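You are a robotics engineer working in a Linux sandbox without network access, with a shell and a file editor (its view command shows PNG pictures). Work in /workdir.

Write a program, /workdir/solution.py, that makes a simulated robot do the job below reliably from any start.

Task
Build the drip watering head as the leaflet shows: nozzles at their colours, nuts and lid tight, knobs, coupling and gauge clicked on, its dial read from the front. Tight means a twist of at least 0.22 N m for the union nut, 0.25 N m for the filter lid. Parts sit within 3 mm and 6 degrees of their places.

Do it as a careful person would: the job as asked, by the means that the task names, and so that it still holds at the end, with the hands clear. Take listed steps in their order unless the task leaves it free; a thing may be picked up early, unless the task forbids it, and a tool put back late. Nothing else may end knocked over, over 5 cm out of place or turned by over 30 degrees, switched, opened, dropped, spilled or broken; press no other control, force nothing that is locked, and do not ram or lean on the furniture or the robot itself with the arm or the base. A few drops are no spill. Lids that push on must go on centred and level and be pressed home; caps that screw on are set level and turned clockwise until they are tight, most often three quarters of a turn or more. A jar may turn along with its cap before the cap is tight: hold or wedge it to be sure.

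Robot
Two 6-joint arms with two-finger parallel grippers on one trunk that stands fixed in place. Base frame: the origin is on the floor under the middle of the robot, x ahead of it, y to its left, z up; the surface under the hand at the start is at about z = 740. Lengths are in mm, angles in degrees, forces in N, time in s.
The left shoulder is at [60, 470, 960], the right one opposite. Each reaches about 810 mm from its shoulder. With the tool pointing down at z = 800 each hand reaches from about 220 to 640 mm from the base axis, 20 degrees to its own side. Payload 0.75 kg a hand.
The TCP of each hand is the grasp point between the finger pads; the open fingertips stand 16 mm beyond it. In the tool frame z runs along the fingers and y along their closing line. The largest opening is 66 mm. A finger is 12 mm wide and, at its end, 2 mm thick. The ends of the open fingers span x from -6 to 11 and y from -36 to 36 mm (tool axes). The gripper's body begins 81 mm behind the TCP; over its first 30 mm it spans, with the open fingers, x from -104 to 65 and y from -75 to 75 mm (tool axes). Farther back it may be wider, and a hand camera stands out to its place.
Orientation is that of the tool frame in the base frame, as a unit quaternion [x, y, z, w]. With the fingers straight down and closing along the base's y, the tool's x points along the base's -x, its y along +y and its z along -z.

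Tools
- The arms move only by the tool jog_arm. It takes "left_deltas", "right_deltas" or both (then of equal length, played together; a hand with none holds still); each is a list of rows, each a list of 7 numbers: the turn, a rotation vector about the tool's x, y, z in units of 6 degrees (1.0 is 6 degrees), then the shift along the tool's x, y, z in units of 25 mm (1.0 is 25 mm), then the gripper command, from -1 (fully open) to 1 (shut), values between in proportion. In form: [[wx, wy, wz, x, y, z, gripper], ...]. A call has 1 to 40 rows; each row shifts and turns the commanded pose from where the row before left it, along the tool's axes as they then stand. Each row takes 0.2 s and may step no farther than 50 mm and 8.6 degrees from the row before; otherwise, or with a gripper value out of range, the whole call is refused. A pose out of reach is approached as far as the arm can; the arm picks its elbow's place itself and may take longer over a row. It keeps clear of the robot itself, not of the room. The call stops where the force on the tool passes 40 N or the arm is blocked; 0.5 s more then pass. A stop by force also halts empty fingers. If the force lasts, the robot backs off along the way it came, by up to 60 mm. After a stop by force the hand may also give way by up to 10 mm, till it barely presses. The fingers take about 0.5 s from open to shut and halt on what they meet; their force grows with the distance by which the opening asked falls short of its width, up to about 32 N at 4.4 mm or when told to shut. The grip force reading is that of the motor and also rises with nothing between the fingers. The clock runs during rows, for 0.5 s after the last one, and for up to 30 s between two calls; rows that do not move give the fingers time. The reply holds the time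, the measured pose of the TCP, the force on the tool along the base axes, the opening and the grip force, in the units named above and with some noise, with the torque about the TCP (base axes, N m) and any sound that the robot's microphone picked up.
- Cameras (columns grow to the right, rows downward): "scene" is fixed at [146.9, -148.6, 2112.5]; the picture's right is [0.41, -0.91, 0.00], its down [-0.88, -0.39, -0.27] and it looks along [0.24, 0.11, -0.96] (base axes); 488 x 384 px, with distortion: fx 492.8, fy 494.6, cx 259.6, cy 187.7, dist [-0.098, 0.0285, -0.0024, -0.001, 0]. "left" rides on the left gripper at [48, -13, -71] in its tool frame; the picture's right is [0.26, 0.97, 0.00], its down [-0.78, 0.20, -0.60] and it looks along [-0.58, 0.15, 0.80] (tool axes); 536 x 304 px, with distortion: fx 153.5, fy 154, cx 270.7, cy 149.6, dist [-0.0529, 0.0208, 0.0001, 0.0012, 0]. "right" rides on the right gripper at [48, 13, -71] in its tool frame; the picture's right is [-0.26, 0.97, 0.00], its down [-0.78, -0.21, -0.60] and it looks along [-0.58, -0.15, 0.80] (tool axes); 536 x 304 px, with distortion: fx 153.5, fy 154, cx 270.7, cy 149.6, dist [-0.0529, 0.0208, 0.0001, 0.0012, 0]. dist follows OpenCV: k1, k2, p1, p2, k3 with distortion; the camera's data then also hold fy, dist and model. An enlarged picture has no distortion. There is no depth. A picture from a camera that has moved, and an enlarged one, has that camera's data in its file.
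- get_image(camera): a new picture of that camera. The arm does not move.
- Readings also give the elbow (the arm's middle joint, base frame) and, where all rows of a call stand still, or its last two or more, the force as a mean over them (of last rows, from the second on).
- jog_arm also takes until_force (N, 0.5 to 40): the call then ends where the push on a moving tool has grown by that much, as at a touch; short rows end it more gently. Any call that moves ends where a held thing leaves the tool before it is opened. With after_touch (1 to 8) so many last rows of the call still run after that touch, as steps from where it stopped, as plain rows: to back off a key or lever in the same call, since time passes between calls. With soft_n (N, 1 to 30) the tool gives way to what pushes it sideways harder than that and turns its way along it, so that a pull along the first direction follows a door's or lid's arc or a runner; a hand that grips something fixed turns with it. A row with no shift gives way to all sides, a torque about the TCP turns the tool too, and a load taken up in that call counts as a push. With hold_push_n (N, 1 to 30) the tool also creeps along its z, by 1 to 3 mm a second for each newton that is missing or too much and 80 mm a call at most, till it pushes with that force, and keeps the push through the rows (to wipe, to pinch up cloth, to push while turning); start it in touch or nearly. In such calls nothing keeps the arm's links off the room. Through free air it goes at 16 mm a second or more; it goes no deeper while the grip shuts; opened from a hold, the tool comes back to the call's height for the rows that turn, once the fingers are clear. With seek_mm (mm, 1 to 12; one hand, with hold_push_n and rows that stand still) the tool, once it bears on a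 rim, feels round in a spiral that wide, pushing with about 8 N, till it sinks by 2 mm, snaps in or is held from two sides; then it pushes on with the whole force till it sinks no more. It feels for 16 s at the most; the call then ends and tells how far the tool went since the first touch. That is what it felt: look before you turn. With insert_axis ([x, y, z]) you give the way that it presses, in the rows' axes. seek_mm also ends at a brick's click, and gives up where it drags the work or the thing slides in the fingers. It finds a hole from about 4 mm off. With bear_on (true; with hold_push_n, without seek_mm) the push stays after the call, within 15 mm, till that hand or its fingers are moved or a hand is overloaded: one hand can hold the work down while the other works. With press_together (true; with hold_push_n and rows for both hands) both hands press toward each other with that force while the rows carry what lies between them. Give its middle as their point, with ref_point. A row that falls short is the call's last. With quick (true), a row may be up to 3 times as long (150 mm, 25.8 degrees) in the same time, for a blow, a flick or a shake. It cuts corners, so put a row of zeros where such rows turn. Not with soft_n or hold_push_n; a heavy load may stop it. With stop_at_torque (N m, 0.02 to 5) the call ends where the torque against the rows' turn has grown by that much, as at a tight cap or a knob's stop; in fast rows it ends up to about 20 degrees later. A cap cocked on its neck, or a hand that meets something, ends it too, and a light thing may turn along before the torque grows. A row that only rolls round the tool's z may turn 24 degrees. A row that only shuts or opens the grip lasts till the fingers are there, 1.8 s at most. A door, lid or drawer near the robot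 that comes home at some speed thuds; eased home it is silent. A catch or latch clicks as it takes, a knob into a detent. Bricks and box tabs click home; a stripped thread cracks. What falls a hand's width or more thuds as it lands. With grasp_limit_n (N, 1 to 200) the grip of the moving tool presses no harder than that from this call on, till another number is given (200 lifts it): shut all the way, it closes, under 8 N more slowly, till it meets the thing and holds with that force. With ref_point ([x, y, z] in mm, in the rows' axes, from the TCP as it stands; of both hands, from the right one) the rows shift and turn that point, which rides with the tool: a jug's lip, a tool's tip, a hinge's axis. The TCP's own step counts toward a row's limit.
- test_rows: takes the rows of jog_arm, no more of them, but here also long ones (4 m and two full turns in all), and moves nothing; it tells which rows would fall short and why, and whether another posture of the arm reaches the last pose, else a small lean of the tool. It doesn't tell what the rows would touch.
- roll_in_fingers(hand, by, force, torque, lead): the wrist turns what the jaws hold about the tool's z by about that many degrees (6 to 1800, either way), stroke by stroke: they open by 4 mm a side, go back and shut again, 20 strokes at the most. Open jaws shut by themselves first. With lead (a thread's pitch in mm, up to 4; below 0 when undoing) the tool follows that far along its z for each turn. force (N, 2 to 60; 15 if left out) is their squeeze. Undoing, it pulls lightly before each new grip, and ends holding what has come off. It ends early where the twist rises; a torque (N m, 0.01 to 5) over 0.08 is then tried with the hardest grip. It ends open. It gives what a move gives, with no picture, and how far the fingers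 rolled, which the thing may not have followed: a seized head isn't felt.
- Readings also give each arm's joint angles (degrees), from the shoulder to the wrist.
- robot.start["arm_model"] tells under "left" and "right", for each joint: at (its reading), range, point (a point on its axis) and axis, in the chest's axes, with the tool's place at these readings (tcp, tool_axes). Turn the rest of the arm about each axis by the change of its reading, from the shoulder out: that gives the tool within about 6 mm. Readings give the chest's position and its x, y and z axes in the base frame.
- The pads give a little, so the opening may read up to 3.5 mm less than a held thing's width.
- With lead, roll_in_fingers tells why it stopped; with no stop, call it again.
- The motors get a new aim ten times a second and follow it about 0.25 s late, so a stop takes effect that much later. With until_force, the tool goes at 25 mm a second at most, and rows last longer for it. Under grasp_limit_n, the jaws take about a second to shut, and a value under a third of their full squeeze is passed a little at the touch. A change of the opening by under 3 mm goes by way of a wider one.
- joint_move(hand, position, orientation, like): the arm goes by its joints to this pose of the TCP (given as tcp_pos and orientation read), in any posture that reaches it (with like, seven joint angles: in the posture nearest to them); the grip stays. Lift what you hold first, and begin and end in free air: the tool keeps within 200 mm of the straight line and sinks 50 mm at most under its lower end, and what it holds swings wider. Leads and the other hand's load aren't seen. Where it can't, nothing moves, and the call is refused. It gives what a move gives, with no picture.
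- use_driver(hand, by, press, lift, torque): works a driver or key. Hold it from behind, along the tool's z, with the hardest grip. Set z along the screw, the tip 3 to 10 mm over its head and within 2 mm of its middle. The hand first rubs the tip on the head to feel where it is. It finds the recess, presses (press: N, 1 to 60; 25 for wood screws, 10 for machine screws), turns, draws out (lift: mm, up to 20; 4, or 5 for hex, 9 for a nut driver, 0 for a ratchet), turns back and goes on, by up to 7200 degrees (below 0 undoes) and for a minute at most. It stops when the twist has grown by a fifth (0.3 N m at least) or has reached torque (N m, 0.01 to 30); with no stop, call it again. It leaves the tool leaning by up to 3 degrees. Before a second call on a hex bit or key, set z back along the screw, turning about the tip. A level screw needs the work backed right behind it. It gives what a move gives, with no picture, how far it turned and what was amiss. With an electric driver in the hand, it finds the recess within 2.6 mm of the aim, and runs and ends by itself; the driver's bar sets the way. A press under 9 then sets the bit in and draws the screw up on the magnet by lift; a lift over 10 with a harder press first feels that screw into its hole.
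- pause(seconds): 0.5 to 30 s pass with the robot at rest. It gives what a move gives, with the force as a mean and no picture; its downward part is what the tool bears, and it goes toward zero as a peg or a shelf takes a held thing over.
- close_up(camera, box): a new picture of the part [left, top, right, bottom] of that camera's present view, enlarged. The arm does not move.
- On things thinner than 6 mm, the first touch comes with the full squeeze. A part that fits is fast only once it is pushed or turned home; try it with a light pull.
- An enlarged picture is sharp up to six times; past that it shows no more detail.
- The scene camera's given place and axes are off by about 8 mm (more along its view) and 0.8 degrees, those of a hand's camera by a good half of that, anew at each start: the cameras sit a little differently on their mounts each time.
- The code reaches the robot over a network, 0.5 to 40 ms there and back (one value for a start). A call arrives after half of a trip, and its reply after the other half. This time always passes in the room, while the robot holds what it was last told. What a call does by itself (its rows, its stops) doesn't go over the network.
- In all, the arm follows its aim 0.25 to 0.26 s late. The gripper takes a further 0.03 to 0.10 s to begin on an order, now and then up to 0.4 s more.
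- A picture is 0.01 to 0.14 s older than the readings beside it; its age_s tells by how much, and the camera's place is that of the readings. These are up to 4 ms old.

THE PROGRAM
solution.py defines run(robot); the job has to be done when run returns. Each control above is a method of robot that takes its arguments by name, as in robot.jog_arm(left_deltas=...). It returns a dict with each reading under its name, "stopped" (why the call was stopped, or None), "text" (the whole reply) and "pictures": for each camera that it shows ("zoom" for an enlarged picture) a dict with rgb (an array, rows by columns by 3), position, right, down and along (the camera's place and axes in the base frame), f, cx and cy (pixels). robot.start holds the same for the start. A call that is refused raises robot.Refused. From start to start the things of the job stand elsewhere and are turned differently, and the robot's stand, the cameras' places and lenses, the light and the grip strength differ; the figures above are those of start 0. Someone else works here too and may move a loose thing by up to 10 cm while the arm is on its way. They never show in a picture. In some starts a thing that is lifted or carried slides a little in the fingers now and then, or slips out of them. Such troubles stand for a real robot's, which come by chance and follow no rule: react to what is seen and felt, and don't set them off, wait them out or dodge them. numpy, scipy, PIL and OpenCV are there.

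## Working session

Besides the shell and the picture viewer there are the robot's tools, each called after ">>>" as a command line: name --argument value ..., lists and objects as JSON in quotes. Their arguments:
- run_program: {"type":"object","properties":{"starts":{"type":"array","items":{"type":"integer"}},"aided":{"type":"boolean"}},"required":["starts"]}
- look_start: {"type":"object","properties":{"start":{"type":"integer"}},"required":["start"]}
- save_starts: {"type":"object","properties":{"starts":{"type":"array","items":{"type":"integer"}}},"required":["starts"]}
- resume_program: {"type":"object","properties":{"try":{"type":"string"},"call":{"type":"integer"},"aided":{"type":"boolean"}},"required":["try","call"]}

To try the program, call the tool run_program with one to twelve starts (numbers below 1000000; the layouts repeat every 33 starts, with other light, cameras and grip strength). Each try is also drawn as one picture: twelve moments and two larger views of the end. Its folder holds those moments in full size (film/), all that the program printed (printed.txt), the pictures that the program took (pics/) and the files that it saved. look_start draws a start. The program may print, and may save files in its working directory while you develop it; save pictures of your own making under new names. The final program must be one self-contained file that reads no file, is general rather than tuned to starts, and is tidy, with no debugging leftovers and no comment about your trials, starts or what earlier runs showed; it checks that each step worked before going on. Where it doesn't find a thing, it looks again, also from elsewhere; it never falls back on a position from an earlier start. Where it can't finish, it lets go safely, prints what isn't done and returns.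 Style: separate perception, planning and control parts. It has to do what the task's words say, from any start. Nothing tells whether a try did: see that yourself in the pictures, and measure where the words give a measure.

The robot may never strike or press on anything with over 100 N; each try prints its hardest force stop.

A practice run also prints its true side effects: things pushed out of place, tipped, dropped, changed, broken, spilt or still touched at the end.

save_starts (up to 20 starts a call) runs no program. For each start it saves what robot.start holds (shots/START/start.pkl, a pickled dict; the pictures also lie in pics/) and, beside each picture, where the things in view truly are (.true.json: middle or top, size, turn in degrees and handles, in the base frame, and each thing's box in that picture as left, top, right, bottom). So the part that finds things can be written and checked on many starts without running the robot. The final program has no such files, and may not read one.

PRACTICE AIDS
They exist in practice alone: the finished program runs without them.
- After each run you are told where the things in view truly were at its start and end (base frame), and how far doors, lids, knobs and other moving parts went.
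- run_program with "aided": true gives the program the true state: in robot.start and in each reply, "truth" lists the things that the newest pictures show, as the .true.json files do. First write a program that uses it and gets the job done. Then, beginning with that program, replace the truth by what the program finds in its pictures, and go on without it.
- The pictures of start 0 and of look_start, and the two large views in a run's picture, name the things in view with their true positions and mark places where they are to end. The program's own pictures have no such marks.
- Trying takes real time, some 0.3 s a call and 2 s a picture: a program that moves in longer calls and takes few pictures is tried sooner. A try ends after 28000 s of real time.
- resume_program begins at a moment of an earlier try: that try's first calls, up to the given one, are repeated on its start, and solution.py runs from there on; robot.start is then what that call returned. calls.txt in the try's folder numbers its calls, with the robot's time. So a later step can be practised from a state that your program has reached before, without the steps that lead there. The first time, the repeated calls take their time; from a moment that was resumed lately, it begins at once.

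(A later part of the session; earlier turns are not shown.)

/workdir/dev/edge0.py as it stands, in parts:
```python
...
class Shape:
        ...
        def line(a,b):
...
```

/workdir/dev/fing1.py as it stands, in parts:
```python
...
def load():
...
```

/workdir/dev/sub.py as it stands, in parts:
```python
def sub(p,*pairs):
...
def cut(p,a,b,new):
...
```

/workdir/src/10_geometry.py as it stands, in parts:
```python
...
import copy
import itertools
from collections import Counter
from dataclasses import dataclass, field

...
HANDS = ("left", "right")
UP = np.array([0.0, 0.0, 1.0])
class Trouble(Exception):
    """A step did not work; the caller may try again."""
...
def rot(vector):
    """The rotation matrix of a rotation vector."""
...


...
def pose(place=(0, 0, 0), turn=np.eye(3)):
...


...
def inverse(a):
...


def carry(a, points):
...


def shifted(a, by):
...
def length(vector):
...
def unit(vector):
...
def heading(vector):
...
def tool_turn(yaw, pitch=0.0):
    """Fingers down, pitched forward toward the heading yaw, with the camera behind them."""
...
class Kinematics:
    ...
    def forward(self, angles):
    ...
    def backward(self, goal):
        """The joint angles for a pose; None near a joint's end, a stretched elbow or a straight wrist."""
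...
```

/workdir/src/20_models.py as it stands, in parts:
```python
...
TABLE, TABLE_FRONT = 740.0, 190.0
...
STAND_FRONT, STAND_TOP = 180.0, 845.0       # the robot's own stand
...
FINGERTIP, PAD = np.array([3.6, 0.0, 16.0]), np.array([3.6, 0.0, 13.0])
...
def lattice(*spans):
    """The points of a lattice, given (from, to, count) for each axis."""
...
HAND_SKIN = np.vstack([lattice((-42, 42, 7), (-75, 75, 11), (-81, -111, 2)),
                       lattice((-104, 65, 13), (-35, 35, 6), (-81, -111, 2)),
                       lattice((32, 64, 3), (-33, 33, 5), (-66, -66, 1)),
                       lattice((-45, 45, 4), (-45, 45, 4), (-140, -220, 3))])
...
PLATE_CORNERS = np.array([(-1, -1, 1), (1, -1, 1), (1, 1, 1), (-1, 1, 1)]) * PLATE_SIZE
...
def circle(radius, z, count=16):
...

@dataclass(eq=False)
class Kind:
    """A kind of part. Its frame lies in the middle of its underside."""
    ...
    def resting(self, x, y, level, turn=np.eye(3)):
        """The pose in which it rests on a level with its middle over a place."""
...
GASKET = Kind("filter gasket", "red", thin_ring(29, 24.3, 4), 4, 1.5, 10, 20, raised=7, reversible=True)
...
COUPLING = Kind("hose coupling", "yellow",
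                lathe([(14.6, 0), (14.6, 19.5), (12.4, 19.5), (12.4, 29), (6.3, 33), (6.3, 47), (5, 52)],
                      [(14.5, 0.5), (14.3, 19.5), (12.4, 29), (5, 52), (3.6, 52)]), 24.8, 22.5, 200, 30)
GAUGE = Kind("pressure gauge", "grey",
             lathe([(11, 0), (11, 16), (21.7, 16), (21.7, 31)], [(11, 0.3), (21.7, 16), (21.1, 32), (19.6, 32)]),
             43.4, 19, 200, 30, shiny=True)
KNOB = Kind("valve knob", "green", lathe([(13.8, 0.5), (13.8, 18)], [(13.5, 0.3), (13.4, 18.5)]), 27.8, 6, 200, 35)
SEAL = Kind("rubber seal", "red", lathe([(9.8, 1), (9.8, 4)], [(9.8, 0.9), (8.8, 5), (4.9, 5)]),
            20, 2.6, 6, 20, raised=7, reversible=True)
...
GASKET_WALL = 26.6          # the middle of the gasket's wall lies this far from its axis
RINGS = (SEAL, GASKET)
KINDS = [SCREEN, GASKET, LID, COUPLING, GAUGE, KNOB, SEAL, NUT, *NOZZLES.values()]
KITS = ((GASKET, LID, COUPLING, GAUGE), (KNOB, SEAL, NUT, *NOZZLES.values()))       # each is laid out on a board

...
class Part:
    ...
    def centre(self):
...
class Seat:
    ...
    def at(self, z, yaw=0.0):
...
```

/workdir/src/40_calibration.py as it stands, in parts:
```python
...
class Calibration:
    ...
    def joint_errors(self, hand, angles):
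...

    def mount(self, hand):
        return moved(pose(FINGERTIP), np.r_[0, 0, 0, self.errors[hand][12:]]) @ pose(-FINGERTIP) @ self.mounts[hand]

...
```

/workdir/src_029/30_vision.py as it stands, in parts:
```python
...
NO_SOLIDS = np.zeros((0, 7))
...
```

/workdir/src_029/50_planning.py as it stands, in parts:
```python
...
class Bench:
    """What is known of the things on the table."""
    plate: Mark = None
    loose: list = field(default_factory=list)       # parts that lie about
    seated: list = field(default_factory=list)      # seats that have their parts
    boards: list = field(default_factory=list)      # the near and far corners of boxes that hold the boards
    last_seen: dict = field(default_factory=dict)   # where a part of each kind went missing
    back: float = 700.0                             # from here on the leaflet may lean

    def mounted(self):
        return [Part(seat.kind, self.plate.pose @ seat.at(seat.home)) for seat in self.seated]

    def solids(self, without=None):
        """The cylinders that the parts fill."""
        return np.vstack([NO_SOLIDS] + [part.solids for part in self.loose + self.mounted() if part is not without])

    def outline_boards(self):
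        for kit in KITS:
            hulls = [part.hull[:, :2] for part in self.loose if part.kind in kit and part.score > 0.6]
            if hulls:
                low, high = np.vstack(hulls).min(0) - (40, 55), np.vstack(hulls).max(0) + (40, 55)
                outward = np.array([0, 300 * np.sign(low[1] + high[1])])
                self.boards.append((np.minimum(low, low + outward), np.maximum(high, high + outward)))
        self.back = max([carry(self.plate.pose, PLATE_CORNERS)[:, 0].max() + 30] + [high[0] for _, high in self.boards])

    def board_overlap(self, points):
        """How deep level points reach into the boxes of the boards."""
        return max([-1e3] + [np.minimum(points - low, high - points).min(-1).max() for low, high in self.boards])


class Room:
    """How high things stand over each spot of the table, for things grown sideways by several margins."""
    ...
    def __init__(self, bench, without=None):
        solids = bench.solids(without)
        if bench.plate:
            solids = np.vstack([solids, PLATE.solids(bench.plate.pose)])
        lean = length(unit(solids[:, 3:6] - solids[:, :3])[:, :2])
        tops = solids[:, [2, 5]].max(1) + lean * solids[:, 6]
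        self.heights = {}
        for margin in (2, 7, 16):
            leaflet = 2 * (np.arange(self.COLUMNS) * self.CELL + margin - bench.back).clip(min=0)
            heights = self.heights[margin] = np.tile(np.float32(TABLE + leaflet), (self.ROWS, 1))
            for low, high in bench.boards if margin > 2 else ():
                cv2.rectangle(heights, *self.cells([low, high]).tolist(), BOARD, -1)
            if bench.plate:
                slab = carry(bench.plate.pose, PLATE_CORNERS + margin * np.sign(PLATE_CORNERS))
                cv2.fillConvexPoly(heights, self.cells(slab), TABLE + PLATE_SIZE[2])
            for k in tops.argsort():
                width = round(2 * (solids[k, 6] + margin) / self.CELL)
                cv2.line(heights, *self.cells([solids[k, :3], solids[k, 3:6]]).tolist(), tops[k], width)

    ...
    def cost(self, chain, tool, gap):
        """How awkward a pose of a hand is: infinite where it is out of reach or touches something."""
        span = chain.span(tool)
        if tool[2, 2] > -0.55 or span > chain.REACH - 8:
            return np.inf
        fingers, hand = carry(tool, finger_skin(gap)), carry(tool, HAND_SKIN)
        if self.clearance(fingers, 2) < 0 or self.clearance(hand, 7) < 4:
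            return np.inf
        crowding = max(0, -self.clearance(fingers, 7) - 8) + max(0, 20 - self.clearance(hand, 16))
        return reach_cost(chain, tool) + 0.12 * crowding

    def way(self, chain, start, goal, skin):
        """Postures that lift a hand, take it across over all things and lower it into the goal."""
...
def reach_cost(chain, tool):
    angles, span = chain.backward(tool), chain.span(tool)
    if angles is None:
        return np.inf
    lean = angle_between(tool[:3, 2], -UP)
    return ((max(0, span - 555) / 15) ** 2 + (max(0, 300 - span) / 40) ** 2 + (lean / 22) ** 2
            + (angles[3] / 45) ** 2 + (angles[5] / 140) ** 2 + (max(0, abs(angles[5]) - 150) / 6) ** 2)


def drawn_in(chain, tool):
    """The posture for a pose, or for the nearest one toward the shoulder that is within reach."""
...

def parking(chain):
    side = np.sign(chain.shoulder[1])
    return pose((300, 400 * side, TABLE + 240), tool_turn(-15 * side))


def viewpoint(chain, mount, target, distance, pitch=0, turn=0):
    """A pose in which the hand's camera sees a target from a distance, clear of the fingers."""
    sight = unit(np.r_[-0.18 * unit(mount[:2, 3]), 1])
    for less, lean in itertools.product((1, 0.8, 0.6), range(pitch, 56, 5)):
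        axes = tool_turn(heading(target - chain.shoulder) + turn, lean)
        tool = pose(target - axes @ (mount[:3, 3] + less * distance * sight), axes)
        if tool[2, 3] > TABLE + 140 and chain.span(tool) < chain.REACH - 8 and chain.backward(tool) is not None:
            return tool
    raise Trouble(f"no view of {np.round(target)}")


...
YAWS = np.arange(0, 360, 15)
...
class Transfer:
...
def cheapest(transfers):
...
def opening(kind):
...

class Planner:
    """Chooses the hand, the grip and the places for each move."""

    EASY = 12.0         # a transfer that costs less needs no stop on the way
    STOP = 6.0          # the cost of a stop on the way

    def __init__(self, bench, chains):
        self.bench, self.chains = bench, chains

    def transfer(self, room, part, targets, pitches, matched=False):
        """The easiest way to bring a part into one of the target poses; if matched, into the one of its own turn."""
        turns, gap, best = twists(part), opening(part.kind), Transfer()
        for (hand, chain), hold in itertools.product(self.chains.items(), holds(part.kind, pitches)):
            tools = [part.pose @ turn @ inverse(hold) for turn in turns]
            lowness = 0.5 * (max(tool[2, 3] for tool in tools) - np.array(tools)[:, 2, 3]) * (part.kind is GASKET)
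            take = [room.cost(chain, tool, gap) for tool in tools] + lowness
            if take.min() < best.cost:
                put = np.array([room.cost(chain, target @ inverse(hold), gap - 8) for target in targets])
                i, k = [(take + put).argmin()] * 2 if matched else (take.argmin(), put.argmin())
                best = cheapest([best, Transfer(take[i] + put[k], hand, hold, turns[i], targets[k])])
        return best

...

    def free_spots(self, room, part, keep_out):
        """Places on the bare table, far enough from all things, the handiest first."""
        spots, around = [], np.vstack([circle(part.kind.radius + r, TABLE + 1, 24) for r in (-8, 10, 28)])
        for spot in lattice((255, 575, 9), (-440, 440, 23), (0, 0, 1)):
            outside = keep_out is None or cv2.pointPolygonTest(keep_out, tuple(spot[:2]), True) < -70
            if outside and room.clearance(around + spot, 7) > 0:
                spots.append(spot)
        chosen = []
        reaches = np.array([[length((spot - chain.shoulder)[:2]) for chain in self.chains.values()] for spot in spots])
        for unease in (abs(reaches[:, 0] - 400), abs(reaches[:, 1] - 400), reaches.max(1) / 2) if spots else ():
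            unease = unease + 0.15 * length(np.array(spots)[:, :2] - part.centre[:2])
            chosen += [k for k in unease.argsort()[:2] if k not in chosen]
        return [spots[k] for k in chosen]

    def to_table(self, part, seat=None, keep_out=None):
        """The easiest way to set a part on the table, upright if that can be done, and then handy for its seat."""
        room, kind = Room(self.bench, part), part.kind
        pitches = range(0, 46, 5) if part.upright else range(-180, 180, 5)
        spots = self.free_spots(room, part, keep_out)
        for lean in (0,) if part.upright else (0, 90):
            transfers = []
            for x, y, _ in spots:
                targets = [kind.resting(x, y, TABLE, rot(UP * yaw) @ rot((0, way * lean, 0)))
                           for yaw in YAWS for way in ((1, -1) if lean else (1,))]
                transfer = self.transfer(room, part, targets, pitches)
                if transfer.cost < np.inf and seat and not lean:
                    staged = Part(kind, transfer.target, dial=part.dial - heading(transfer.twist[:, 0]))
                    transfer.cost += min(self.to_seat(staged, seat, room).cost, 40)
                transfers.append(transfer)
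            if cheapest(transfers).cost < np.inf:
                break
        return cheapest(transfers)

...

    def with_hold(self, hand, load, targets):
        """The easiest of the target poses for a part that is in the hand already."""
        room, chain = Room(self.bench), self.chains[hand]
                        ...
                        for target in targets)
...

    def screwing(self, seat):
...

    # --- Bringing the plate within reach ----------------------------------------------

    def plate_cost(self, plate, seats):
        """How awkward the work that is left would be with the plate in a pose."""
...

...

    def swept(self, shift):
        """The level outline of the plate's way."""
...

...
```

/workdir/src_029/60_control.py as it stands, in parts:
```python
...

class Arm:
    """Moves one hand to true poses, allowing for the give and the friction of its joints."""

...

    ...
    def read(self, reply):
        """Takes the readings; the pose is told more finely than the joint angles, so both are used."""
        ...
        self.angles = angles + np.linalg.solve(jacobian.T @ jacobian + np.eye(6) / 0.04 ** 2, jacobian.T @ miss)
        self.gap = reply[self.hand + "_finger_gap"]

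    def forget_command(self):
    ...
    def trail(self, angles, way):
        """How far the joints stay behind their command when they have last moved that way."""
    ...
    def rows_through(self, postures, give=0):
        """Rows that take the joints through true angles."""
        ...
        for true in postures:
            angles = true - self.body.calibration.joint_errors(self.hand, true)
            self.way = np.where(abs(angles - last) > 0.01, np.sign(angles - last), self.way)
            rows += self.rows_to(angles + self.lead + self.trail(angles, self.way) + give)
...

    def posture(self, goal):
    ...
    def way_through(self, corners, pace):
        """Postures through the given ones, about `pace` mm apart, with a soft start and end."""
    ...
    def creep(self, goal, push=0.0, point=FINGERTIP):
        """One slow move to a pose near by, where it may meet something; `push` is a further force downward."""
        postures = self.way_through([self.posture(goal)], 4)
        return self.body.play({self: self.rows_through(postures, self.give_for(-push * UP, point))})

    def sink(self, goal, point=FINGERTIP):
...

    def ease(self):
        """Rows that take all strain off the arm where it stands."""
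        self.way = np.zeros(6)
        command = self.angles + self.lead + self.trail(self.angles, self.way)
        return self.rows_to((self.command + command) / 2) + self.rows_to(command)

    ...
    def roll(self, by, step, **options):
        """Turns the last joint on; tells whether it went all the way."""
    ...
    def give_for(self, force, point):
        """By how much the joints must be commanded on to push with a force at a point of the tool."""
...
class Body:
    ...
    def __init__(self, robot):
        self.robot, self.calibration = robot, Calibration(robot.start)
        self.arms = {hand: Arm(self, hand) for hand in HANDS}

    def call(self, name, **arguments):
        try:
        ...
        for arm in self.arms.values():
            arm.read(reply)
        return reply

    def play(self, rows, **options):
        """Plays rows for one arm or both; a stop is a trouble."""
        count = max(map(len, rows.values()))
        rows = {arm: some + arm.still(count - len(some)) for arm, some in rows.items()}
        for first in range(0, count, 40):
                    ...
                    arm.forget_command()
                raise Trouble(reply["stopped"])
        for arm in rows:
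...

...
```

```bash
cd /workdir && cat src/80_skills* src/90_job* dev/trace.py
```

```text
# ======================================================================================
# Control: what the hands do
# ======================================================================================

def heard_snap(reply):
    return any(line.startswith("heard") and ("snap" in line or "click" in line) for line in reply["text"].split("\n"))


class Hands:
    """Takes parts, puts them on and fastens them."""

    FINE = (0.3, 0.3, 1.5, 1, 1, 2)
    PECKS = [(0, 0), (0, 0), (0.9, 0), (-0.9, 0), (0, 0.9), (0, -0.9), (1.2, 1.2), (-1.2, -1.2), (1.2, -1.2), (-1.2, 1.2)]

    def __init__(self, body, bench, lookout, planner):
        self.body, self.bench, self.lookout, self.planner = body, bench, lookout, planner

    def travel(self, arm, goal):
        self.body.travel({arm: goal}, Room(self.bench))

    # --- Taking and putting down ------------------------------------------------------

    def approach(self, part, transfer):
        """Brings the open hand over a part; tells whether the part is as the transfer expects it."""
        arm, before, dial = self.body.arms[transfer.hand], part.pose, part.dial
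        tool = part.pose @ transfer.twist @ inverse(transfer.hold)
        arm.grip = 1 - (66 if part.kind is GASKET else opening(part.kind)) / 33
        self.travel(arm, shifted(tool, UP * (part.hull[:, 2].max() + 40 - carry(tool, FINGERTIP)[2])))
        if not self.lookout.see_part(arm, part, 24):
            self.bench.loose.remove(part)
            self.bench.last_seen[part.kind] = part.centre
            self.lookout.take_parts(arm.look(around(part.centre, 110, 0, 0)))
            return False
        change = twist_between(before, part.pose)
        return length(change[:3]) < 8 and length(change[3:]) < 6 and abs(wrap(part.dial - dial)) < 5

    def push_gasket(self, arm, part, grasp, side):
        """Pushes the gasket against the boss of its holder, which leaves room for a finger on one side."""
        def centred():
            return shifted(grasp(), -side * (GASKET_WALL + 0.8) * part.pose[:3, 1] - 0.8 * UP)

        arm.move(shifted(centred(), 10 * UP), pace=15)
        self.lookout.see_part(arm, part, 4)
        arm.settle(shifted(centred(), 7 * UP), slack=(0.6, 0.6, 2, 1, 1, 2), tries=4)
        arm.sink(centred())
        out = side * part.pose[:3, 1]
        arm.creep(shifted(centred(), 9.5 * out))
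        arm.move(shifted(centred(), 5 * out), shifted(centred(), 5 * out + 10 * UP), pace=6)
        part.pose = shifted(part.pose, 2 * out)

    def pick(self, part, transfer):
        arm, kind = self.body.arms[transfer.hand], part.kind
        part.pose, part.dial = part.pose @ transfer.twist, part.dial - heading(transfer.twist[:, 0])

        def grasp():
            return part.pose @ inverse(transfer.hold)

        side = np.sign(inverse(transfer.hold)[1, 3])
        if kind is GASKET and angle_between(part.pose[:3, 2], UP) < 6:
            self.push_gasket(arm, part, grasp, side)
        arm.grip = 1 - opening(kind) / 33
        clear = max(part.hull[:, 2].max() - carry(grasp(), FINGERTIP)[2], 0)
        arm.move(shifted(grasp(), UP * (clear + 8)), pace=15)
        if not self.lookout.see_part(arm, part, 6):
            raise Trouble(f"the {kind.name} is not seen any more")
        arm.settle(shifted(grasp(), UP * (clear + 5)), slack=self.FINE if kind in RINGS else (0.7, 0.7, 2, 1, 1, 2), tries=5)
        arm.sink(grasp())
        hold = inverse(arm.tool) @ part.pose
        arm.open_to(0, grasp_limit_n=kind.squeeze)
        self.body.call("pause", seconds=0.5)
        if not kind.grip_width - 4.5 < arm.gap < kind.grip_width + 2.5 or arm.gap < 2:
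            raise Trouble(f"the fingers closed to {arm.gap:.0f} mm on the {kind.name}")
        hold[1, 3] = np.sign(hold[1, 3]) * GASKET_WALL if kind is GASKET else 0
        self.bench.loose.remove(part)
        arm.load, arm.load_gap = Part(kind, hold, dial=part.dial), arm.gap
        arm.move(shifted(arm.tool, 22 * UP), pace=6)
        self.lookout.see_held(arm)

    def let_go(self, arm):
        """Opens the fingers a little and lifts them clear of the part."""
        part, arm.load = arm.held, None
        self.body.play({arm: arm.ease()})
        arm.open_to(min(66, arm.load_gap + (6.5 if part.kind is GASKET else 9)))
        clear = part.hull[:, 2].max() - carry(arm.tool, FINGERTIP)[2]
        arm.move(shifted(arm.tool, UP * (clear + 22)), pace=10)
        return part

    def put_down(self, arm, target):
        """Sets the part that is in the hand on the table."""
        def tool():
            return target @ inverse(arm.load.pose)

        self.travel(arm, shifted(tool(), 25 * UP))
        self.lookout.see_held(arm)
        arm.move(shifted(tool(), 8 * UP), pace=10)
        arm.settle(shifted(tool(), 7 * UP), arm.load.pose[:3, 3], slack=(3, 3, 2, 0.8, 0.8, 3), tries=3)
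        for depth in (-4, -2, 0, 2, 4, 6, 8):
            arm.creep(shifted(tool(), -depth * UP))
            if arm.held.pose[2, 3] > target[2, 3] - depth + 2:
                break
        part = self.let_go(arm)
        self.bench.loose.append(part)

    # --- Putting on -------------------------------------------------------------------

    def lower(self, arm, seat, base):
        """Takes the held part down an upright line through `base`; tells whether it got to its rest."""
        def height():
            return arm.held.pose[2, 3] - base[2, 3]

        def aim(z, push=0.0):
            return arm.creep(shifted(base, UP * z) @ inverse(arm.load.pose), push, arm.load.pose[:3, 3])

        if seat.kind in RINGS:
            arm.sink(shifted(base, UP * seat.rest) @ inverse(arm.load.pose), arm.load.pose[:3, 3])
            return height() < seat.rim + 2
        push, clicks = 0, seat.fastening == "click"
        for _ in range(40):
            was = height()
            step = 2.5 if clicks else np.clip((was - seat.rest) / 2, 2.5, 9)
            if heard_snap(aim(max(was - (1 if push else step), seat.rest - 3), push)) and clicks:
                return True
            gained = was - height()
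            push += 3 if gained < 0.8 else -min(push, 3) if gained > 2.5 else 0
            if push > (3 if not clicks else 9 if height() > seat.rim - 3 else 24) or height() < seat.rest - 4:
                break
        return height() < (seat.rim - 5 if clicks else min((seat.rim + seat.rest) / 2, seat.rest + 4))

    def insert(self, arm, seat, target):
        """Puts the part that is in the hand on its seat."""
        plate = self.bench.plate.pose
        yaw = heading((inverse(plate) @ target)[:, 0])

        def place(z, offset=(0, 0)):
            return plate @ pose((*offset, 0)) @ seat.at(z, -arm.load.dial if seat.kind is GAUGE else yaw)

        def tool(z, offset=(0, 0)):
            return place(z, offset) @ inverse(arm.load.pose)

        def look(radius, fresh=False):
            rim = carry(self.bench.plate.pose, (seat.x, seat.y, min(seat.rim, 80)))
            view = arm.look(np.vstack([around(rim, radius, 25, 5), arm.held.hull]))
            self.lookout.see_held(arm, view)
            return self.lookout.see_plate(arm, view, fresh)

        self.travel(arm, tool(seat.rim + 25))
        plate = look(65, fresh=True)
        for offset in self.PECKS:
            arm.move(tool(seat.rim + 5), pace=10)
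            plate = look(42)
            arm.settle(tool(seat.rim + 3.5, offset), arm.load.pose[:3, 3], slack=self.FINE, tries=7)
            if self.lower(arm, seat, place(0, offset)):
                return self.let_go(arm)
            self.body.play({arm: arm.ease()})
        raise Trouble(f"the {seat.kind.name} does not go on")

    # --- Screwing ---------------------------------------------------------------------

    def screw(self, seat):
        """Turns a nut or a lid clockwise, stroke by stroke, till it is tight; gives the degrees that this took."""
        arm, gap = self.body.arms[self.planner.screwing(seat)], min(66, seat.kind.grip_width + 12)
        tips, plate = seat.home + (9 if seat.kind is LID else -1.5), self.bench.plate.pose

        def tool(z, roll=-150):
            place = carry(plate, (seat.x, seat.y, z + FINGERTIP[2]))
            return pose(place, tool_turn(heading(place - arm.chain.shoulder) - roll))

        arm.grip = 1 - gap / 33
        self.travel(arm, tool(seat.rest + 50, -150))
        plate = self.lookout.see_plate(arm, arm.look(around(carry(plate, (seat.x, seat.y, 55)), 65, 25, 5)), fresh=True)
        arm.move(tool(seat.rest + seat.kind.height + 5), pace=15)
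        plate = self.lookout.see_plate(arm, arm.look(around(carry(plate, (seat.x, seat.y, 55)), 50, 25, 5)))
        arm.settle(tool(seat.rest + seat.kind.height + 3), (0, 0, 16), slack=(0.5, 0.5, 2, 0.7, 0.7, 3), tries=5)
        arm.sink(tool(tips))
        turned = 0
        for _ in range(6):
            arm.settle(tool(tips), (0, 0, 16), slack=(0.4, 0.4, 1.5, 0.7, 0.7, 5), tries=4)
            arm.open_to(0, grasp_limit_n=200)
            if abs(arm.gap - seat.kind.grip_width) > 3.5:
                raise Trouble(f"the fingers closed to {arm.gap:.0f} mm on the {seat.kind.name}")
            begin = arm.rolled
            tight = self.stroke(arm)
            turned += arm.rolled - begin
            self.body.play({arm: arm.ease()})
            arm.open_to(gap)
            if tight:
                break
            arm.roll(-150 - arm.rolled, 22)
        arm.move(shifted(arm.tool, UP * (seat.home + seat.kind.height + 22 - tips)), pace=10)
        if not tight:
            raise Trouble(f"the {seat.kind.name} does not get tight")
        return arm, turned

    @staticmethod
    def stroke(arm):
        """One stroke of the wrist; tells whether it ended in a firm twist, which shows in how far the wrist lags."""
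        slack = arm.roll_lag
        while arm.rolled < 145:
            if arm.roll(150 - arm.rolled, 10, stop_at_torque=0.18) and arm.roll_lag - slack < 1.3:
                return False
            lags = [0, 0]
            while len(lags) < 11 and lags[-1] < 3.3 and (len(lags) < 5 or lags[-1] > 1.3) and arm.rolled < 168:
                arm.roll(2, 2)
                lags.append(arm.roll_lag)
            if max(lags[-3:]) > 1.75:
                return True
        return False

    # --- Shifting the plate -----------------------------------------------------------

    def drag(self, shift):
        """Both hands take a post of the plate each and slide it over the table."""
        grips = {self.body.arms[hand]: grip for hand, grip in self.planner.pulling_grips(shift).items()}
        tools, planned = {}, self.bench.plate.pose
        for arm, (_, gap) in grips.items():
            arm.grip = 1 - gap / 33
        self.body.travel({arm: shifted(tool, 70 * UP) for arm, (tool, _) in grips.items()}, Room(self.bench))
        for arm, (tool, _) in grips.items():
            view = arm.look(around(carry(tool, FINGERTIP), 70, 10, 30))
            tools[arm] = self.lookout.see_plate(arm, view, fresh=not tools) @ inverse(planned) @ tool
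            if length((tools[arm] - tool)[:3, 3]) > 20:
                raise Trouble("the plate has moved")
        self.body.move({arm: arm.straight([shifted(tool, 42 * UP)]) for arm, tool in tools.items()}, pace=15)
        for arm, tool in tools.items():
            arm.settle(shifted(tool, 40 * UP), slack=(0.8, 0.8, 3, 2, 2, 3), tries=3)
            arm.sink(tool)
            arm.grip = 1.0
        self.body.play({arm: arm.still(5) for arm in tools}, grasp_limit_n=200)
        try:
            self.pull(list(tools), shift)
        finally:
            for arm in tools:
                arm.lead = np.zeros(6)
            self.body.play({arm: arm.ease() for arm in tools})
            for arm, (_, gap) in grips.items():
                arm.grip = 1 - gap / 33
            self.body.play({arm: arm.still(3) for arm in tools})
            self.body.move({arm: [drawn_in(arm.chain, shifted(arm.tool, z * UP)) for z in (15, 35, 75)] for arm in tools}, pace=12)

    def pull(self, arms, shift):
        """The arms learn from step to step by how much they must lead; a slight lift eases the plate."""
        starts, plate = {arm: arm.tool for arm in arms}, self.bench.plate
        count = int(length(shift) / 18) + 1
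        for arm in arms:
            arm.lead += arm.give_for(3 * UP, FINGERTIP)
        for share in np.r_[np.arange(1, count + 1) / count, 1]:
            if min(arm.gap for arm in arms) < 20:
                break
            self.body.move({arm: [arm.posture(shifted(starts[arm], share * shift))] for arm in arms}, pace=8, rest=False)
            x, y, _ = np.mean([(arm.tool - starts[arm])[:3, 3] for arm in arms], axis=0)
            self.bench.plate = Mark(plate.x + x, plate.y + y, TABLE, plate.yaw)


# ======================================================================================
# The job
# ======================================================================================

class Job:
    def __init__(self, robot):
        self.body, self.bench = Body(robot), Bench()
        self.planner = Planner(self.bench, self.body.calibration.arms)
        self.lookout = Lookout(self.body, self.bench)
        self.hands = Hands(self.body, self.bench, self.lookout, self.planner)
        self.seats = leaflet_steps(list(NOZZLES))

    @property
    def open_seats(self):
        return [seat for seat in self.seats if seat not in self.bench.seated]

    def get_ready(self):
        self.body.park(Room(self.bench))
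        self.lookout.calibrate()
        self.seats = leaflet_steps(self.lookout.label_colours())
        self.lookout.search([seat.kind for seat in self.seats], self.bench.plate.pose[:3, 3] - (0, 200, 0))
        self.bench.outline_boards()

    def find(self, kind):
        """A loose part of a kind: of those that are well seen, the nearest one to the robot."""
        if not any(part.kind is kind for part in self.bench.loose):
            self.lookout.search([kind], self.bench.last_seen.get(kind, self.bench.plate.pose[:3, 3]))
        parts = [part for part in self.bench.loose if part.kind is kind]
        if not parts:
            raise Trouble(f"no {kind.name} is to be found")
        return min(parts, key=lambda part: length(part.centre[:2]) + 1000 * (part.score < 0.62))

    def bring(self, seat):
        """Takes a part to its seat, by way of the table where one grip does not do."""
        for _ in range(8):
            part = self.find(seat.kind)
            transfer, last = self.planner.next_move(part, seat)
            if self.hands.approach(part, transfer):
                arm = self.body.arms[transfer.hand]
                self.hands.pick(part, transfer)
                if last:
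                    self.hands.insert(arm, seat, transfer.target)
                    return arm
                self.hands.put_down(arm, transfer.target)
        raise Trouble(f"the {seat.kind.name} cannot be brought to its place")

    def clear_away(self, part, keep_out):
        transfer = self.planner.to_table(part, keep_out=keep_out)
        if transfer.cost == np.inf:
            raise Trouble(f"the {part.kind.name} cannot be taken out of the plate's way")
        if self.hands.approach(part, transfer):
            self.hands.pick(part, transfer)
            self.hands.put_down(self.body.arms[transfer.hand], transfer.target)

    def place_plate(self):
        """Slides the plate to where the hands reach all that is left to do."""
        for _ in range(10):
            shift = self.planner.plate_goal(self.open_seats)
            if shift is None:
                return
            way = self.planner.swept(shift)
            blocking = [part for part in self.bench.loose
                        if cv2.pointPolygonTest(way, tuple(part.centre[:2]), True) > -part.kind.radius - 15]
            if blocking:
                self.clear_away(blocking[0], way)
            else:
                self.hands.drag(self.planner.next_stroke(shift))
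                self.body.park(Room(self.bench))
                self.lookout.locate_plate()
                for arm in self.body.arms.values():
                    self.lookout.sight_plate(arm, [(270, 15, 0)])

    def fill(self, seat):
        arm = self.bring(seat)
        if seat.fastening == "screw":
            self.bench.loose.append(part := Part(seat.kind, self.bench.plate.pose @ seat.at(seat.rest)))
            try:
                arm, turned = self.hands.screw(seat)
            finally:
                self.bench.loose.remove(part)
        self.lookout.see_seated(arm, seat)
        self.bench.seated.append(seat)

    def recover(self):
        """Gets the hands free and clear, and looks at the plate again."""
        for arm in self.body.arms.values():
            if arm.load and not arm.holding:
                self.bench.last_seen[arm.load.kind] = arm.held.centre
                arm.load = None
            self.body.play({arm: arm.ease()})
            if not arm.load:
                arm.open_to(min(66, arm.gap + 12))
            if arm.tool[2, 3] < TABLE + 140:
                self.body.move({arm: [drawn_in(arm.chain, shifted(arm.tool, z * UP)) for z in (15, 35, 60)]}, pace=10)
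        for arm in self.body.arms.values():
            if arm.load:
                spots = self.planner.free_spots(Room(self.bench), arm.held, None)
                targets = [arm.load.kind.resting(x, y, TABLE, rot(UP * yaw)) for x, y, _ in spots for yaw in YAWS]
                self.hands.put_down(arm, self.planner.with_hold(arm.hand, arm.load, targets))
        self.lookout.locate_plate()

    def attempt(self, step, *arguments):
        for _ in range(4):
            try:
                step(*arguments)
                return True
            except Trouble as trouble:
                print("Trouble:", trouble)
            try:
                self.recover()
            except Trouble as trouble:
                print("Trouble:", trouble)
        return False

    def build(self):
        for seat in self.open_seats:
            if not (self.attempt(self.place_plate) and self.attempt(self.fill, seat)):
                break

    def run(self):
        if self.attempt(self.get_ready):
            self.build()
        self.body.park(Room(self.bench))
        for seat in self.open_seats:
            print("Not done:", seat.kind.name)


def run(robot):
    Job(robot).run()

# ---------------- tracing for development runs
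import functools, traceback, sys
LOG=open('log.txt','w'); VIEWS=[]; ST=dict(t=0,calls=0,job=None,t0=time.time())
def say(*a): print('%6.1f'%ST['t'],*a,file=LOG,flush=True)
def keep(v,tag,*things,**k):
    im=np.ascontiguousarray(v.rgb[:,:,::-1])
    for shape,at,others in things: draw(v,shape,at,others,im,sc=1)
    VIEWS.append(dict(pack(v,tag=tag,things=[t[1:] for t in things],**k),png=cv2.imencode('.jpg',v.rgb,[1,97])[1])); cv2.imwrite('v%03d.jpg'%len(VIEWS),label(im,'%d %s'%(len(VIEWS),tag))); return 'v%d'%len(VIEWS)
def wrapm(cls,name,before=None,after=None):
    static=isinstance(cls.__dict__[name],staticmethod); f=getattr(cls,name)
    def g(*a,**k):
        if before: before(*a,**k)
        r=f(*a,**k)
        if after: after(r,*a,**k)
        return r
    setattr(cls,name,staticmethod(g) if static else g)
def wrapf(name,after):
    f=globals()[name]
    def g(*a,**k):
        r=f(*a,**k); after(r,*a,**k); return r
    globals()[name]=g
def _called(r,s,name,**k):
    ST['t']=r['time_s']; ST['calls']+=1; ST['last']=r; h=[l for l in r['text'].split('\n') if l.startswith('heard')]
    if h or r['stopped']: say('   !',name,r['stopped'] or '',h)
wrapm(Body,'call',after=_called)
wrapm(Arm,'picture',before=lambda *a:ST.update(calls=ST['calls']+1))
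def tilt(X): return angle_between(X[:3,2],UP)
wrapf('fit_resting',lambda f,v,p,reach,o:say('  part',p.kind.name,'%.2f'%f.score,'at',f.pose[:3,3].round(1),'tilt %.0f'%tilt(f.pose),'d',(f.pose-p.pose)[:3,3].round(1),keep(v,'%s %.2f'%(p.kind.name,f.score),(p.kind.shape,f.pose,o),kind=p.kind.name,start=p.pose)))
wrapf('fit_held',lambda f,v,l:say('  held %.2f'%f.score,f.points,'change',twist_between(l.pose,inverse(v.tool)@f.pose).round(1),'gap',v.gap,keep(v,'held %.2f'%f.score,(l.kind.shape,f.pose,NO_SOLIDS),kind=l.kind.name,start=l.pose)))
wrapf('read_dial',lambda r,v,at:say('  dial %.0f q %.2f'%r))
wrapf('find_mount',lambda r,*a:say('mount %.2f'%r[1],r[0][:3,3]))
wrapf('find_plate',lambda f,v,o:say('find_plate %.2f'%f.score,f.points,f.pose[:3,3].round(),keep(v,'find %.2f'%f.score,(PLATE,f.pose,o))))
wrapf('find_parts',lambda r,v,k,i:say('find_parts',['%s %.2f %s%s'%(p.kind.name.split()[-1],p.score,p.centre.round().astype(int),'' if p.upright else 'L') for p in r],keep(v,'parts',*[(p.kind.shape,p.pose,NO_SOLIDS) for p in r])))
wrapf('fit_plate',lambda f,v,g,reach,o:ST.update(pf=(f,v,g,o)))
wrapm(Lookout,'take_plate',before=lambda s,arm,v,f,fresh:say('  plate %.2f'%f.score,f.points,'d',twist_between(s.bench.plate.pose,f.pose).round(1),'fresh'*bool(fresh),keep(v,'plate %.2f'%f.score,(PLATE,f.pose,s.obstacles(arm)))))
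def desc(t): return '%s pitch %d cost %.1f to %s'%(t.hand,round(np.degrees(np.arctan2(inverse(t.hold)[0,2],-inverse(t.hold)[2,2]))),t.cost,t.target[:3,3].round())
wrapm(Hands,'approach',before=lambda s,p,t:say(' approach',p.kind.name,p.centre.round(),desc(t)))
wrapm(Hands,'put_down',before=lambda s,*a:say(' put_down'))
wrapm(Hands,'insert',before=lambda s,arm,seat,t:say(' insert',seat.x))
wrapm(Hands,'screw',before=lambda s,seat:say(' screw'),after=lambda r,*a:say(' turned %.0f'%r[1]))
wrapm(Hands,'drag',before=lambda s,sh:say(' drag',sh,s.bench.plate),after=lambda r,s,sh:say(' dragged',s.bench.plate))
wrapm(Body,'move',after=lambda r,s,p,*a,**k:len(p)==2 and k.get('rest') is False and say('   pull',[(x.tool[:3,3].round(),x.gap,ST['last'][x.hand+'_wrist_force']) for x in p]))
def _low(s,arm,seat,base): ST.update(base=base,steps=[])
def _lowered(r,s,arm,seat,base): say('  lower',r,' '.join(ST['steps'])); ST['base']=None
wrapm(Hands,'lower',_low,_lowered)
def _creep(r,s,goal,push=0,point=None):
    if ST.get('base') is not None and s.load: d=(inverse(ST['base'])@s.held.pose)[:3,3]; ST['steps'].append('%.1f(%.1f,%.1f)%s'%(d[2],d[0],d[1],'F%d'%push if push else ''))
wrapm(Arm,'creep',after=_creep)
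wrapm(Arm,'sink',after=lambda r,s,goal,point=FINGERTIP:say('  sunk',twist_between(goal@pose(point),s.tool@pose(point)).round(1)))
wrapm(Arm,'settle',after=lambda r,*a,**k:length(r[:2])>.7 and say('  settle',r.round(1)))
wrapm(Arm,'roll',after=lambda r,s,by,step,**k:by>0 and say('   roll %.0f → %.0f lag %.2f gap %.1f'%(by,s.rolled,s.roll_lag,s.gap)))
wrapm(Arm,'open_to',after=lambda r,s,gap,**k:gap==0 and say('  closed',s.gap,r[s.hand+'_grasp_force']))
def _seated(r,s,arm,seat):
    L,sc,v,P=r; say('  SEATED %.2f'%sc,(L[:3,3]-(seat.x,seat.y,seat.home)).round(1),'tilt %.1f'%tilt(L),keep(v,'seated %.2f'%sc,(seat.kind.shape,P@L,s.bench.solids()),kind=seat.kind.name,plate=P,seat=(seat.x,seat.y)))
wrapm(Lookout,'see_seated',after=_seated)
def truth(job,names=None):
    r=job.body.robot.get_image(camera='scene'); ST['calls']+=1
    return [(t['name'],t['centre'],t['yaw'],t['tilt']) for t in r.get('truth',[]) if names is None or t['name'] in names]
def _fill(job,seat):
    say('=====',seat.kind.name,seat.x,'call',ST['calls'],'real %.0f'%(time.time()-ST['t0']))
    robot=job.body.robot; job.body.robot=None
    try: open('state%d.pkl'%ST['calls'],'wb').write(freeze(job))
    finally: job.body.robot=robot
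import io
NAMED={id(v):('kind',i) for i,v in enumerate(KINDS)}; NAMED.update({id(Calibration.PLATE_NOISE):('noise',0)})
def freeze(job):
    class P(pickle.Pickler):
        def persistent_id(s,o): return NAMED.get(id(o)) or (('class',o.__name__) if isinstance(o,type) and globals().get(o.__name__) is o and o.__module__==Job.__module__ else None)
    f=io.BytesIO(); P(f,2).dump(job); return f.getvalue()
def thaw(path):
    class U(pickle.Unpickler):
        def persistent_load(s,k): return KINDS[k[1]] if k[0]=='kind' else Calibration.PLATE_NOISE if k[0]=='noise' else globals()[k[1]]
    return U(open(path,'rb')).load()
wrapm(Job,'fill',before=_fill)
wrapm(Job,'get_ready',after=lambda r,j:say('READY',j.bench.plate,j.lookout.label_colours(),len(j.bench.loose),['%s %.2f %s'%(p.kind.name.split()[-1],p.score,p.centre.round().astype(int)) for p in j.bench.loose],j.bench.boards))
def _rec(job):
    say('RECOVER')
    for arm in job.body.arms.values():
        if arm.tool[2,3]<900: say('  ',arm.hand,arm.tool[:3,3].round(),arm.gap,keep(arm.look(around(carry(arm.tool,FINGERTIP),60,30,10)),'trouble'))
wrapm(Job,'recover',before=_rec)
_print=print
def print(*a,**k):
    if 'file' not in k:
        say('PRINT',*a)
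        if a and a[0]=='Trouble:' and 'plate' in str(a[1]) and 'pf' in ST: f,v,g,o=ST['pf']; say(keep(v,'lastplate %.2f'%f.score,(PLATE,f.pose,o),start=g))
    _print(*a,**k)
_run=run; RESUME=None
def run(robot):
    try:
        if RESUME:
            job=thaw(RESUME); job.body.robot=robot; job.build(); job.body.park(Room(job.bench))
        else: _run(robot)
    except BaseException: say(traceback.format_exc()); raise
    finally: say('END calls',ST['calls'],'real %.0f'%(time.time()-ST['t0'])); pickle.dump(VIEWS,open('views.pkl','wb'))
```

```bash
cd /workdir && cat dev/sub.py && cat > /tmp/e1.py <<'EOF'
exec(open('dev/sub.py').read())
P='src/50_planning.py'
cut(P,'''    loose: list = field''','''    def outline_boards''','''    seats: list = field(default_factory=list)       # in the order of the leaflet
    loose: list = field(default_factory=list)       # parts that lie about
    boards: list = field(default_factory=list)      # the near and far corners of boxes that hold the boards
    last_seen: dict = field(default_factory=dict)   # where a part of each kind went missing
    back: float = 700.0                             # from here on the leaflet may lean

    @property
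    def open_seats(self):
        return [seat for seat in self.seats if not seat.done]

    def place(self, seat, z=0.0):
        return carry(self.plate.pose, (seat.x, seat.y, z))

    def mounted(self, without=None):
        return [Part(seat.kind, self.plate.pose @ seat.at(seat.height))
                for seat in self.seats if seat.height is not None and seat is not without]

    def solids(self, without=None):
        """The cylinders that the parts fill, but for one loose part or one seat's."""
        return np.vstack([NO_SOLIDS] + [part.solids for part in self.loose + self.mounted(without) if part is not without])

    def missing(self):
        """The kinds of the parts that are still needed and have not been seen well."""
        needed = Counter(seat.kind for seat in self.seats if seat.height is None)
        return needed - Counter(part.kind for part in self.loose if part.score > WELL_SEEN)

''')
sub(P,'''            for k in tops.argsort():''','''            heights[:, :round((STAND_FRONT + margin / 2) / self.CELL)] = STAND_TOP
            for k in tops.argsort():''',
'''        span = chain.span(tool)
        if tool[2, 2] > -0.55 or span > chain.REACH - 8:
            return np.inf''','''        if tool[2, 2] > -0.55 or chain.span(tool) > chain.REACH - 13:
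            return np.inf''',
'''    angles, span = chain.backward(tool), chain.span(tool)
    if angles is None:
        return np.inf
''','''    """How awkward a pose is for an arm. The robot keeps clear of its stand by its readings, so these count too."""
    angles, span = chain.backward(tool), chain.span(tool)
    if angles is None or angles[4] < 24:
        return np.inf
    if tool[0, 3] < STAND_FRONT + 150:
        x, _, z = carry(chain.forward(angles - chain.errors), HAND_SKIN).T
        if ((x < STAND_FRONT + 5) & (z < STAND_TOP + 5)).any():
            return np.inf
''',
'''def parking(chain):''','''def innermost(chain):
    """How near to the robot a hand can still turn a nut."""
    angles = drawn_in(chain, pose((250, 0, TABLE + 60), tool_turn(0)))
    return STAND_FRONT + 62 + max(0, (chain.forward(angles) - chain.forward(angles - chain.errors))[0, 3])


def parking(chain):''',
'''    """A pose in which the hand's camera sees a target from a distance, clear of the fingers."""''',
'''    """A pose in which the hand's camera sees a target from a distance, clear of the fingers; None if there is none."""''',
'''        if tool[2, 3] > TABLE + 140 and chain.span(tool) < chain.REACH - 8 and chain.backward(tool) is not None:
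            return tool
    raise Trouble(f"no view of {np.round(target)}")
''','''        tool = shifted(tool, tool[:3, 2] * min(0, (TABLE + 150 - tool[2, 3]) / tool[2, 2]))
        if chain.span(tool) < chain.REACH - 14 and chain.backward(tool) is not None:
            return tool
    return None
''',
'''            lowness = 0.5 * (max(tool[2, 3] for tool in tools) - np.array(tools)[:, 2, 3]) * (part.kind is GASKET)
            take = [room.cost(chain, tool, gap) for tool in tools] + lowness
''','''            take = np.array([room.cost(chain, tool, gap) for tool in tools])
            if part.kind is GASKET:
                take += wall_costs(chain, np.array(tools))
''',
'''class Planner:''','''def wall_costs(chain, tools):
    """The gasket's wall is best taken where it is highest, with the jaws closing across the arm, which is exact that way."""
    outward = unit((tools[:, :3, 3] - chain.shoulder) * (1, 1, 0))
    return 0.5 * (tools[:, 2, 3].max() - tools[:, 2, 3]) + 4 * (tools[:, :3, 1] * outward).sum(1) ** 2


class Planner:''')
cut(P,'''    def with_hold(''','''    # --- Bringing the plate''','''    def to_rest(self, hand, load, near):
        """Where a part that is in the hand already is best set down: upright, if the hold allows it."""
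        room, chain, kind = Room(self.bench), self.chains[hand], load.kind
        spots = self.free_spots(room, kind, near)
        upright, as_held = [rot(UP * yaw) for yaw in YAWS], [tool_turn(yaw, 10) @ load.pose[:3, :3] for yaw in YAWS]
        for turns, drop in itertools.product((upright, as_held), (0, 4, 10)):
            targets = [kind.resting(x, y, TABLE + drop, turn) for x, y, _ in spots for turn in turns]
            best = cheapest(Transfer(room.cost(chain, target @ inverse(load.pose), opening(kind) - 8), target=target)
                            for target in targets)
            if best.cost < np.inf:
                return best.target
        raise Trouble(f"no place to put the {kind.name} down")

    def screwing(self, place):
        """The hand that turns a nut or a lid."""
        return min(self.chains, key=lambda hand: length((place - self.chains[hand].shoulder)[:2]))

    def pressing(self, seat):
        """The hand, and its pose on the plate, that presses a part home from above."""
        room, (gap, top) = Room(self.bench, seat), PRESSED[seat.kind]
        place, presses = self.bench.place(seat, seat.home + top), []
        for (hand, chain), pitch, turn in itertools.product(self.chains.items(), range(0, 41, 5), (-30, 0, 30)):
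            axes = tool_turn(heading(place - chain.shoulder) + turn, pitch)
            tool = pose(place - axes @ FINGERTIP, axes)
            presses.append(Transfer(room.cost(chain, tool, gap) + max(0, chain.span(tool) - 530) / 15, hand, target=tool))
        if cheapest(presses).cost == np.inf:
            raise Trouble(f"no way to press the {seat.kind.name} home")
        return cheapest(presses).hand, inverse(self.bench.plate.pose) @ cheapest(presses).target

''')
sub(P,'''    def free_spots(self, room, part, keep_out):''','''    def free_spots(self, room, kind, near, keep_out=None):''',
'''np.vstack([circle(part.kind.radius + r, TABLE + 1, 24)''','''np.vstack([circle(kind.radius + r, TABLE + 1, 24)''',
'''length(np.array(spots)[:, :2] - part.centre[:2])''','''length(np.array(spots)[:, :2] - near[:2])''',
'''self.free_spots(room, part, keep_out)''','''self.free_spots(room, kind, part.centre, keep_out)''')
cut(P,'''    def plate_cost(''','''    def swept(''','''    def plate_cost(self, plate, limits):
        """How awkward the work that is left would be with the plate in a pose, and whether it could be done."""
        corners = carry(plate, PLATE_CORNERS)[:, :2]
        border = np.linspace(corners, np.roll(corners, 1, 0), 12).reshape(-1, 2)
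        cost = 0.4 * max(0, TABLE_FRONT + 8 - corners[:, 0].min()) + 0.3 * max(0, self.bench.board_overlap(border))
        feasible = True
        for seat in self.bench.open_seats:
            place = carry(plate, (seat.x, seat.y, 0))
            reaches = {hand: length((place - chain.shoulder)[:2]) for hand, chain in self.chains.items()}
            sides = [np.sign(part.centre[1]) for part in self.bench.loose if part.kind is seat.kind]
            pitch = max(0, reaches["left" if sum(sides) > 0 else "right"] - 560) / 3.4
            cost += min((pitch / 22) ** 2 + 0.5 * max(0, pitch - seat.kind.steepest), 5)
            if seat.fastening == "screw":
                hand = self.screwing(place)
                cost += (max(0, reaches[hand] - 555) / 10) ** 2 + (max(0, limits[hand] + 5 - place[0]) / 6) ** 2
                feasible &= reaches[hand] < 579 and place[0] > limits[hand] - 5
        return cost, feasible

    def plate_goal(self):
        """The shift that brings the plate where it is best worked on, or None if it stands well enough."""
        plate, limits = self.bench.plate.pose, {hand: innermost(chain) for hand, chain in self.chains.items()}
        shifts = lattice((270, 450, 19), (-120, 120, 25), (TABLE, TABLE, 1)) - plate[:3, 3]
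        costs = np.array([self.plate_cost(shifted(plate, shift), limits)[0] for shift in shifts]) + 0.01 * length(shifts)
        cost, feasible = self.plate_cost(plate, limits)
        best = shifts[costs.argmin()]
        return None if (feasible and cost < costs.min() + 5) or length(best) < 8 else best

''')
sub('src/20_models.py','''RINGS = (SEAL, GASKET)
''','''RINGS = (SEAL, GASKET)
PRESSED = {COUPLING: (14, 32), GAUGE: (0, 32), KNOB: (0, 18.5)}      # the opening and the height for pressing from above
''','''@dataclass(eq=False)
class Part:''','''WELL_SEEN = 0.62


@dataclass(eq=False)
class Part:''')

sub('src/40_calibration.py','''    def mount(self, hand):''','''    def read_angles(self, hand, true):
        """The readings at which an arm's joints stand at true angles."""
        return true - self.joint_errors(hand, true - self.arms[hand].errors)

    def mount(self, hand):''')

C='src/60_control.py'
sub(C,'''        self.gap = reply[self.hand + "_finger_gap"]
''','''        self.gap, self.force = reply[self.hand + "_finger_gap"], length(reply[self.hand + "_wrist_force"])
''',
'''            angles = true - self.body.calibration.joint_errors(self.hand, true)
            self.way = np.where(abs(angles - last) > 0.01,''','''            angles = self.body.calibration.read_angles(self.hand, true)
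            self.way = np.where(abs(angles - last) > 0.015,''',
'''        postures = self.way_through([self.posture(goal)], 4)
        return self.body.play({self: self.rows_through(postures, self.give_for(-push * UP, point))})
''','''        step = self.posture(goal) - self.true_angles
        worthwhile = abs(step) > self.SCATTER
        self.way = self.way * worthwhile
        postures = self.way_through([self.true_angles + step * worthwhile], 4)
        self.body.play({self: self.rows_through(postures, self.give_for(-push * UP, point))})
''',
'''    def ease(self):
        """Rows that take all strain off the arm where it stands."""
        self.way = np.zeros(6)
        command = self.angles + self.lead + self.trail(self.angles, self.way)
''','''    def ease(self, push=0.0):
        """Rows that take all strain off the arm where it stands, but for a push downward."""
        self.way = np.zeros(6)
        command = self.angles + self.lead + self.trail(self.angles, self.way) + self.give_for(-push * UP, FINGERTIP)
''',
'''        self.arms = {hand: Arm(self, hand) for hand in HANDS}
''','''        self.arms = {hand: Arm(self, hand) for hand in HANDS}
        self.latched = False        # whether a catch was last heard to take, not to come off
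''',
'''            arm.read(reply)
        return reply
''','''            arm.read(reply)
        sounds = " ".join(line for line in reply["text"].split("\\n") if line.startswith("heard"))
        for sound in re.findall("snap|click|pop", sounds):
            self.latched = sound != "pop"
        return reply
''',
'''raise Trouble(reply["stopped"])''','''raise Stopped(reply["stopped"])''',
'''class Arm:''','''class Stopped(Trouble):
    """The robot ended a move by itself."""


class Arm:''')
sub('src/10_geometry.py','import itertools\n','import itertools\nimport re\n')
EOF
python3 /tmp/e1.py && grep -n "heard" runs/029_start0/log.txt | head
```

```text
def sub(p,*pairs):
    s=open(p).read()
    for a,b in zip(pairs[::2],pairs[1::2]):
        assert s.count(a)>=1,(p,a); s=s.replace(a,b)
    open(p,'w').write(s)
def cut(p,a,b,new):
    s=open(p).read(); i=s.index(a); j=s.index(b,i) if b else len(s); open(p,'w').write(s[:i]+new+s[j:])
245: 834.6    ! jog_arm  ['heard: snap']
269: 875.7    ! jog_arm  ['heard: snap']
312: 992.8    ! jog_arm  ['heard: snap']
328:1042.1    ! jog_arm  ['heard: snap']
330:1043.0    ! jog_arm  ['heard: pop']
345:1088.8    ! jog_arm  ['heard: snap']
```

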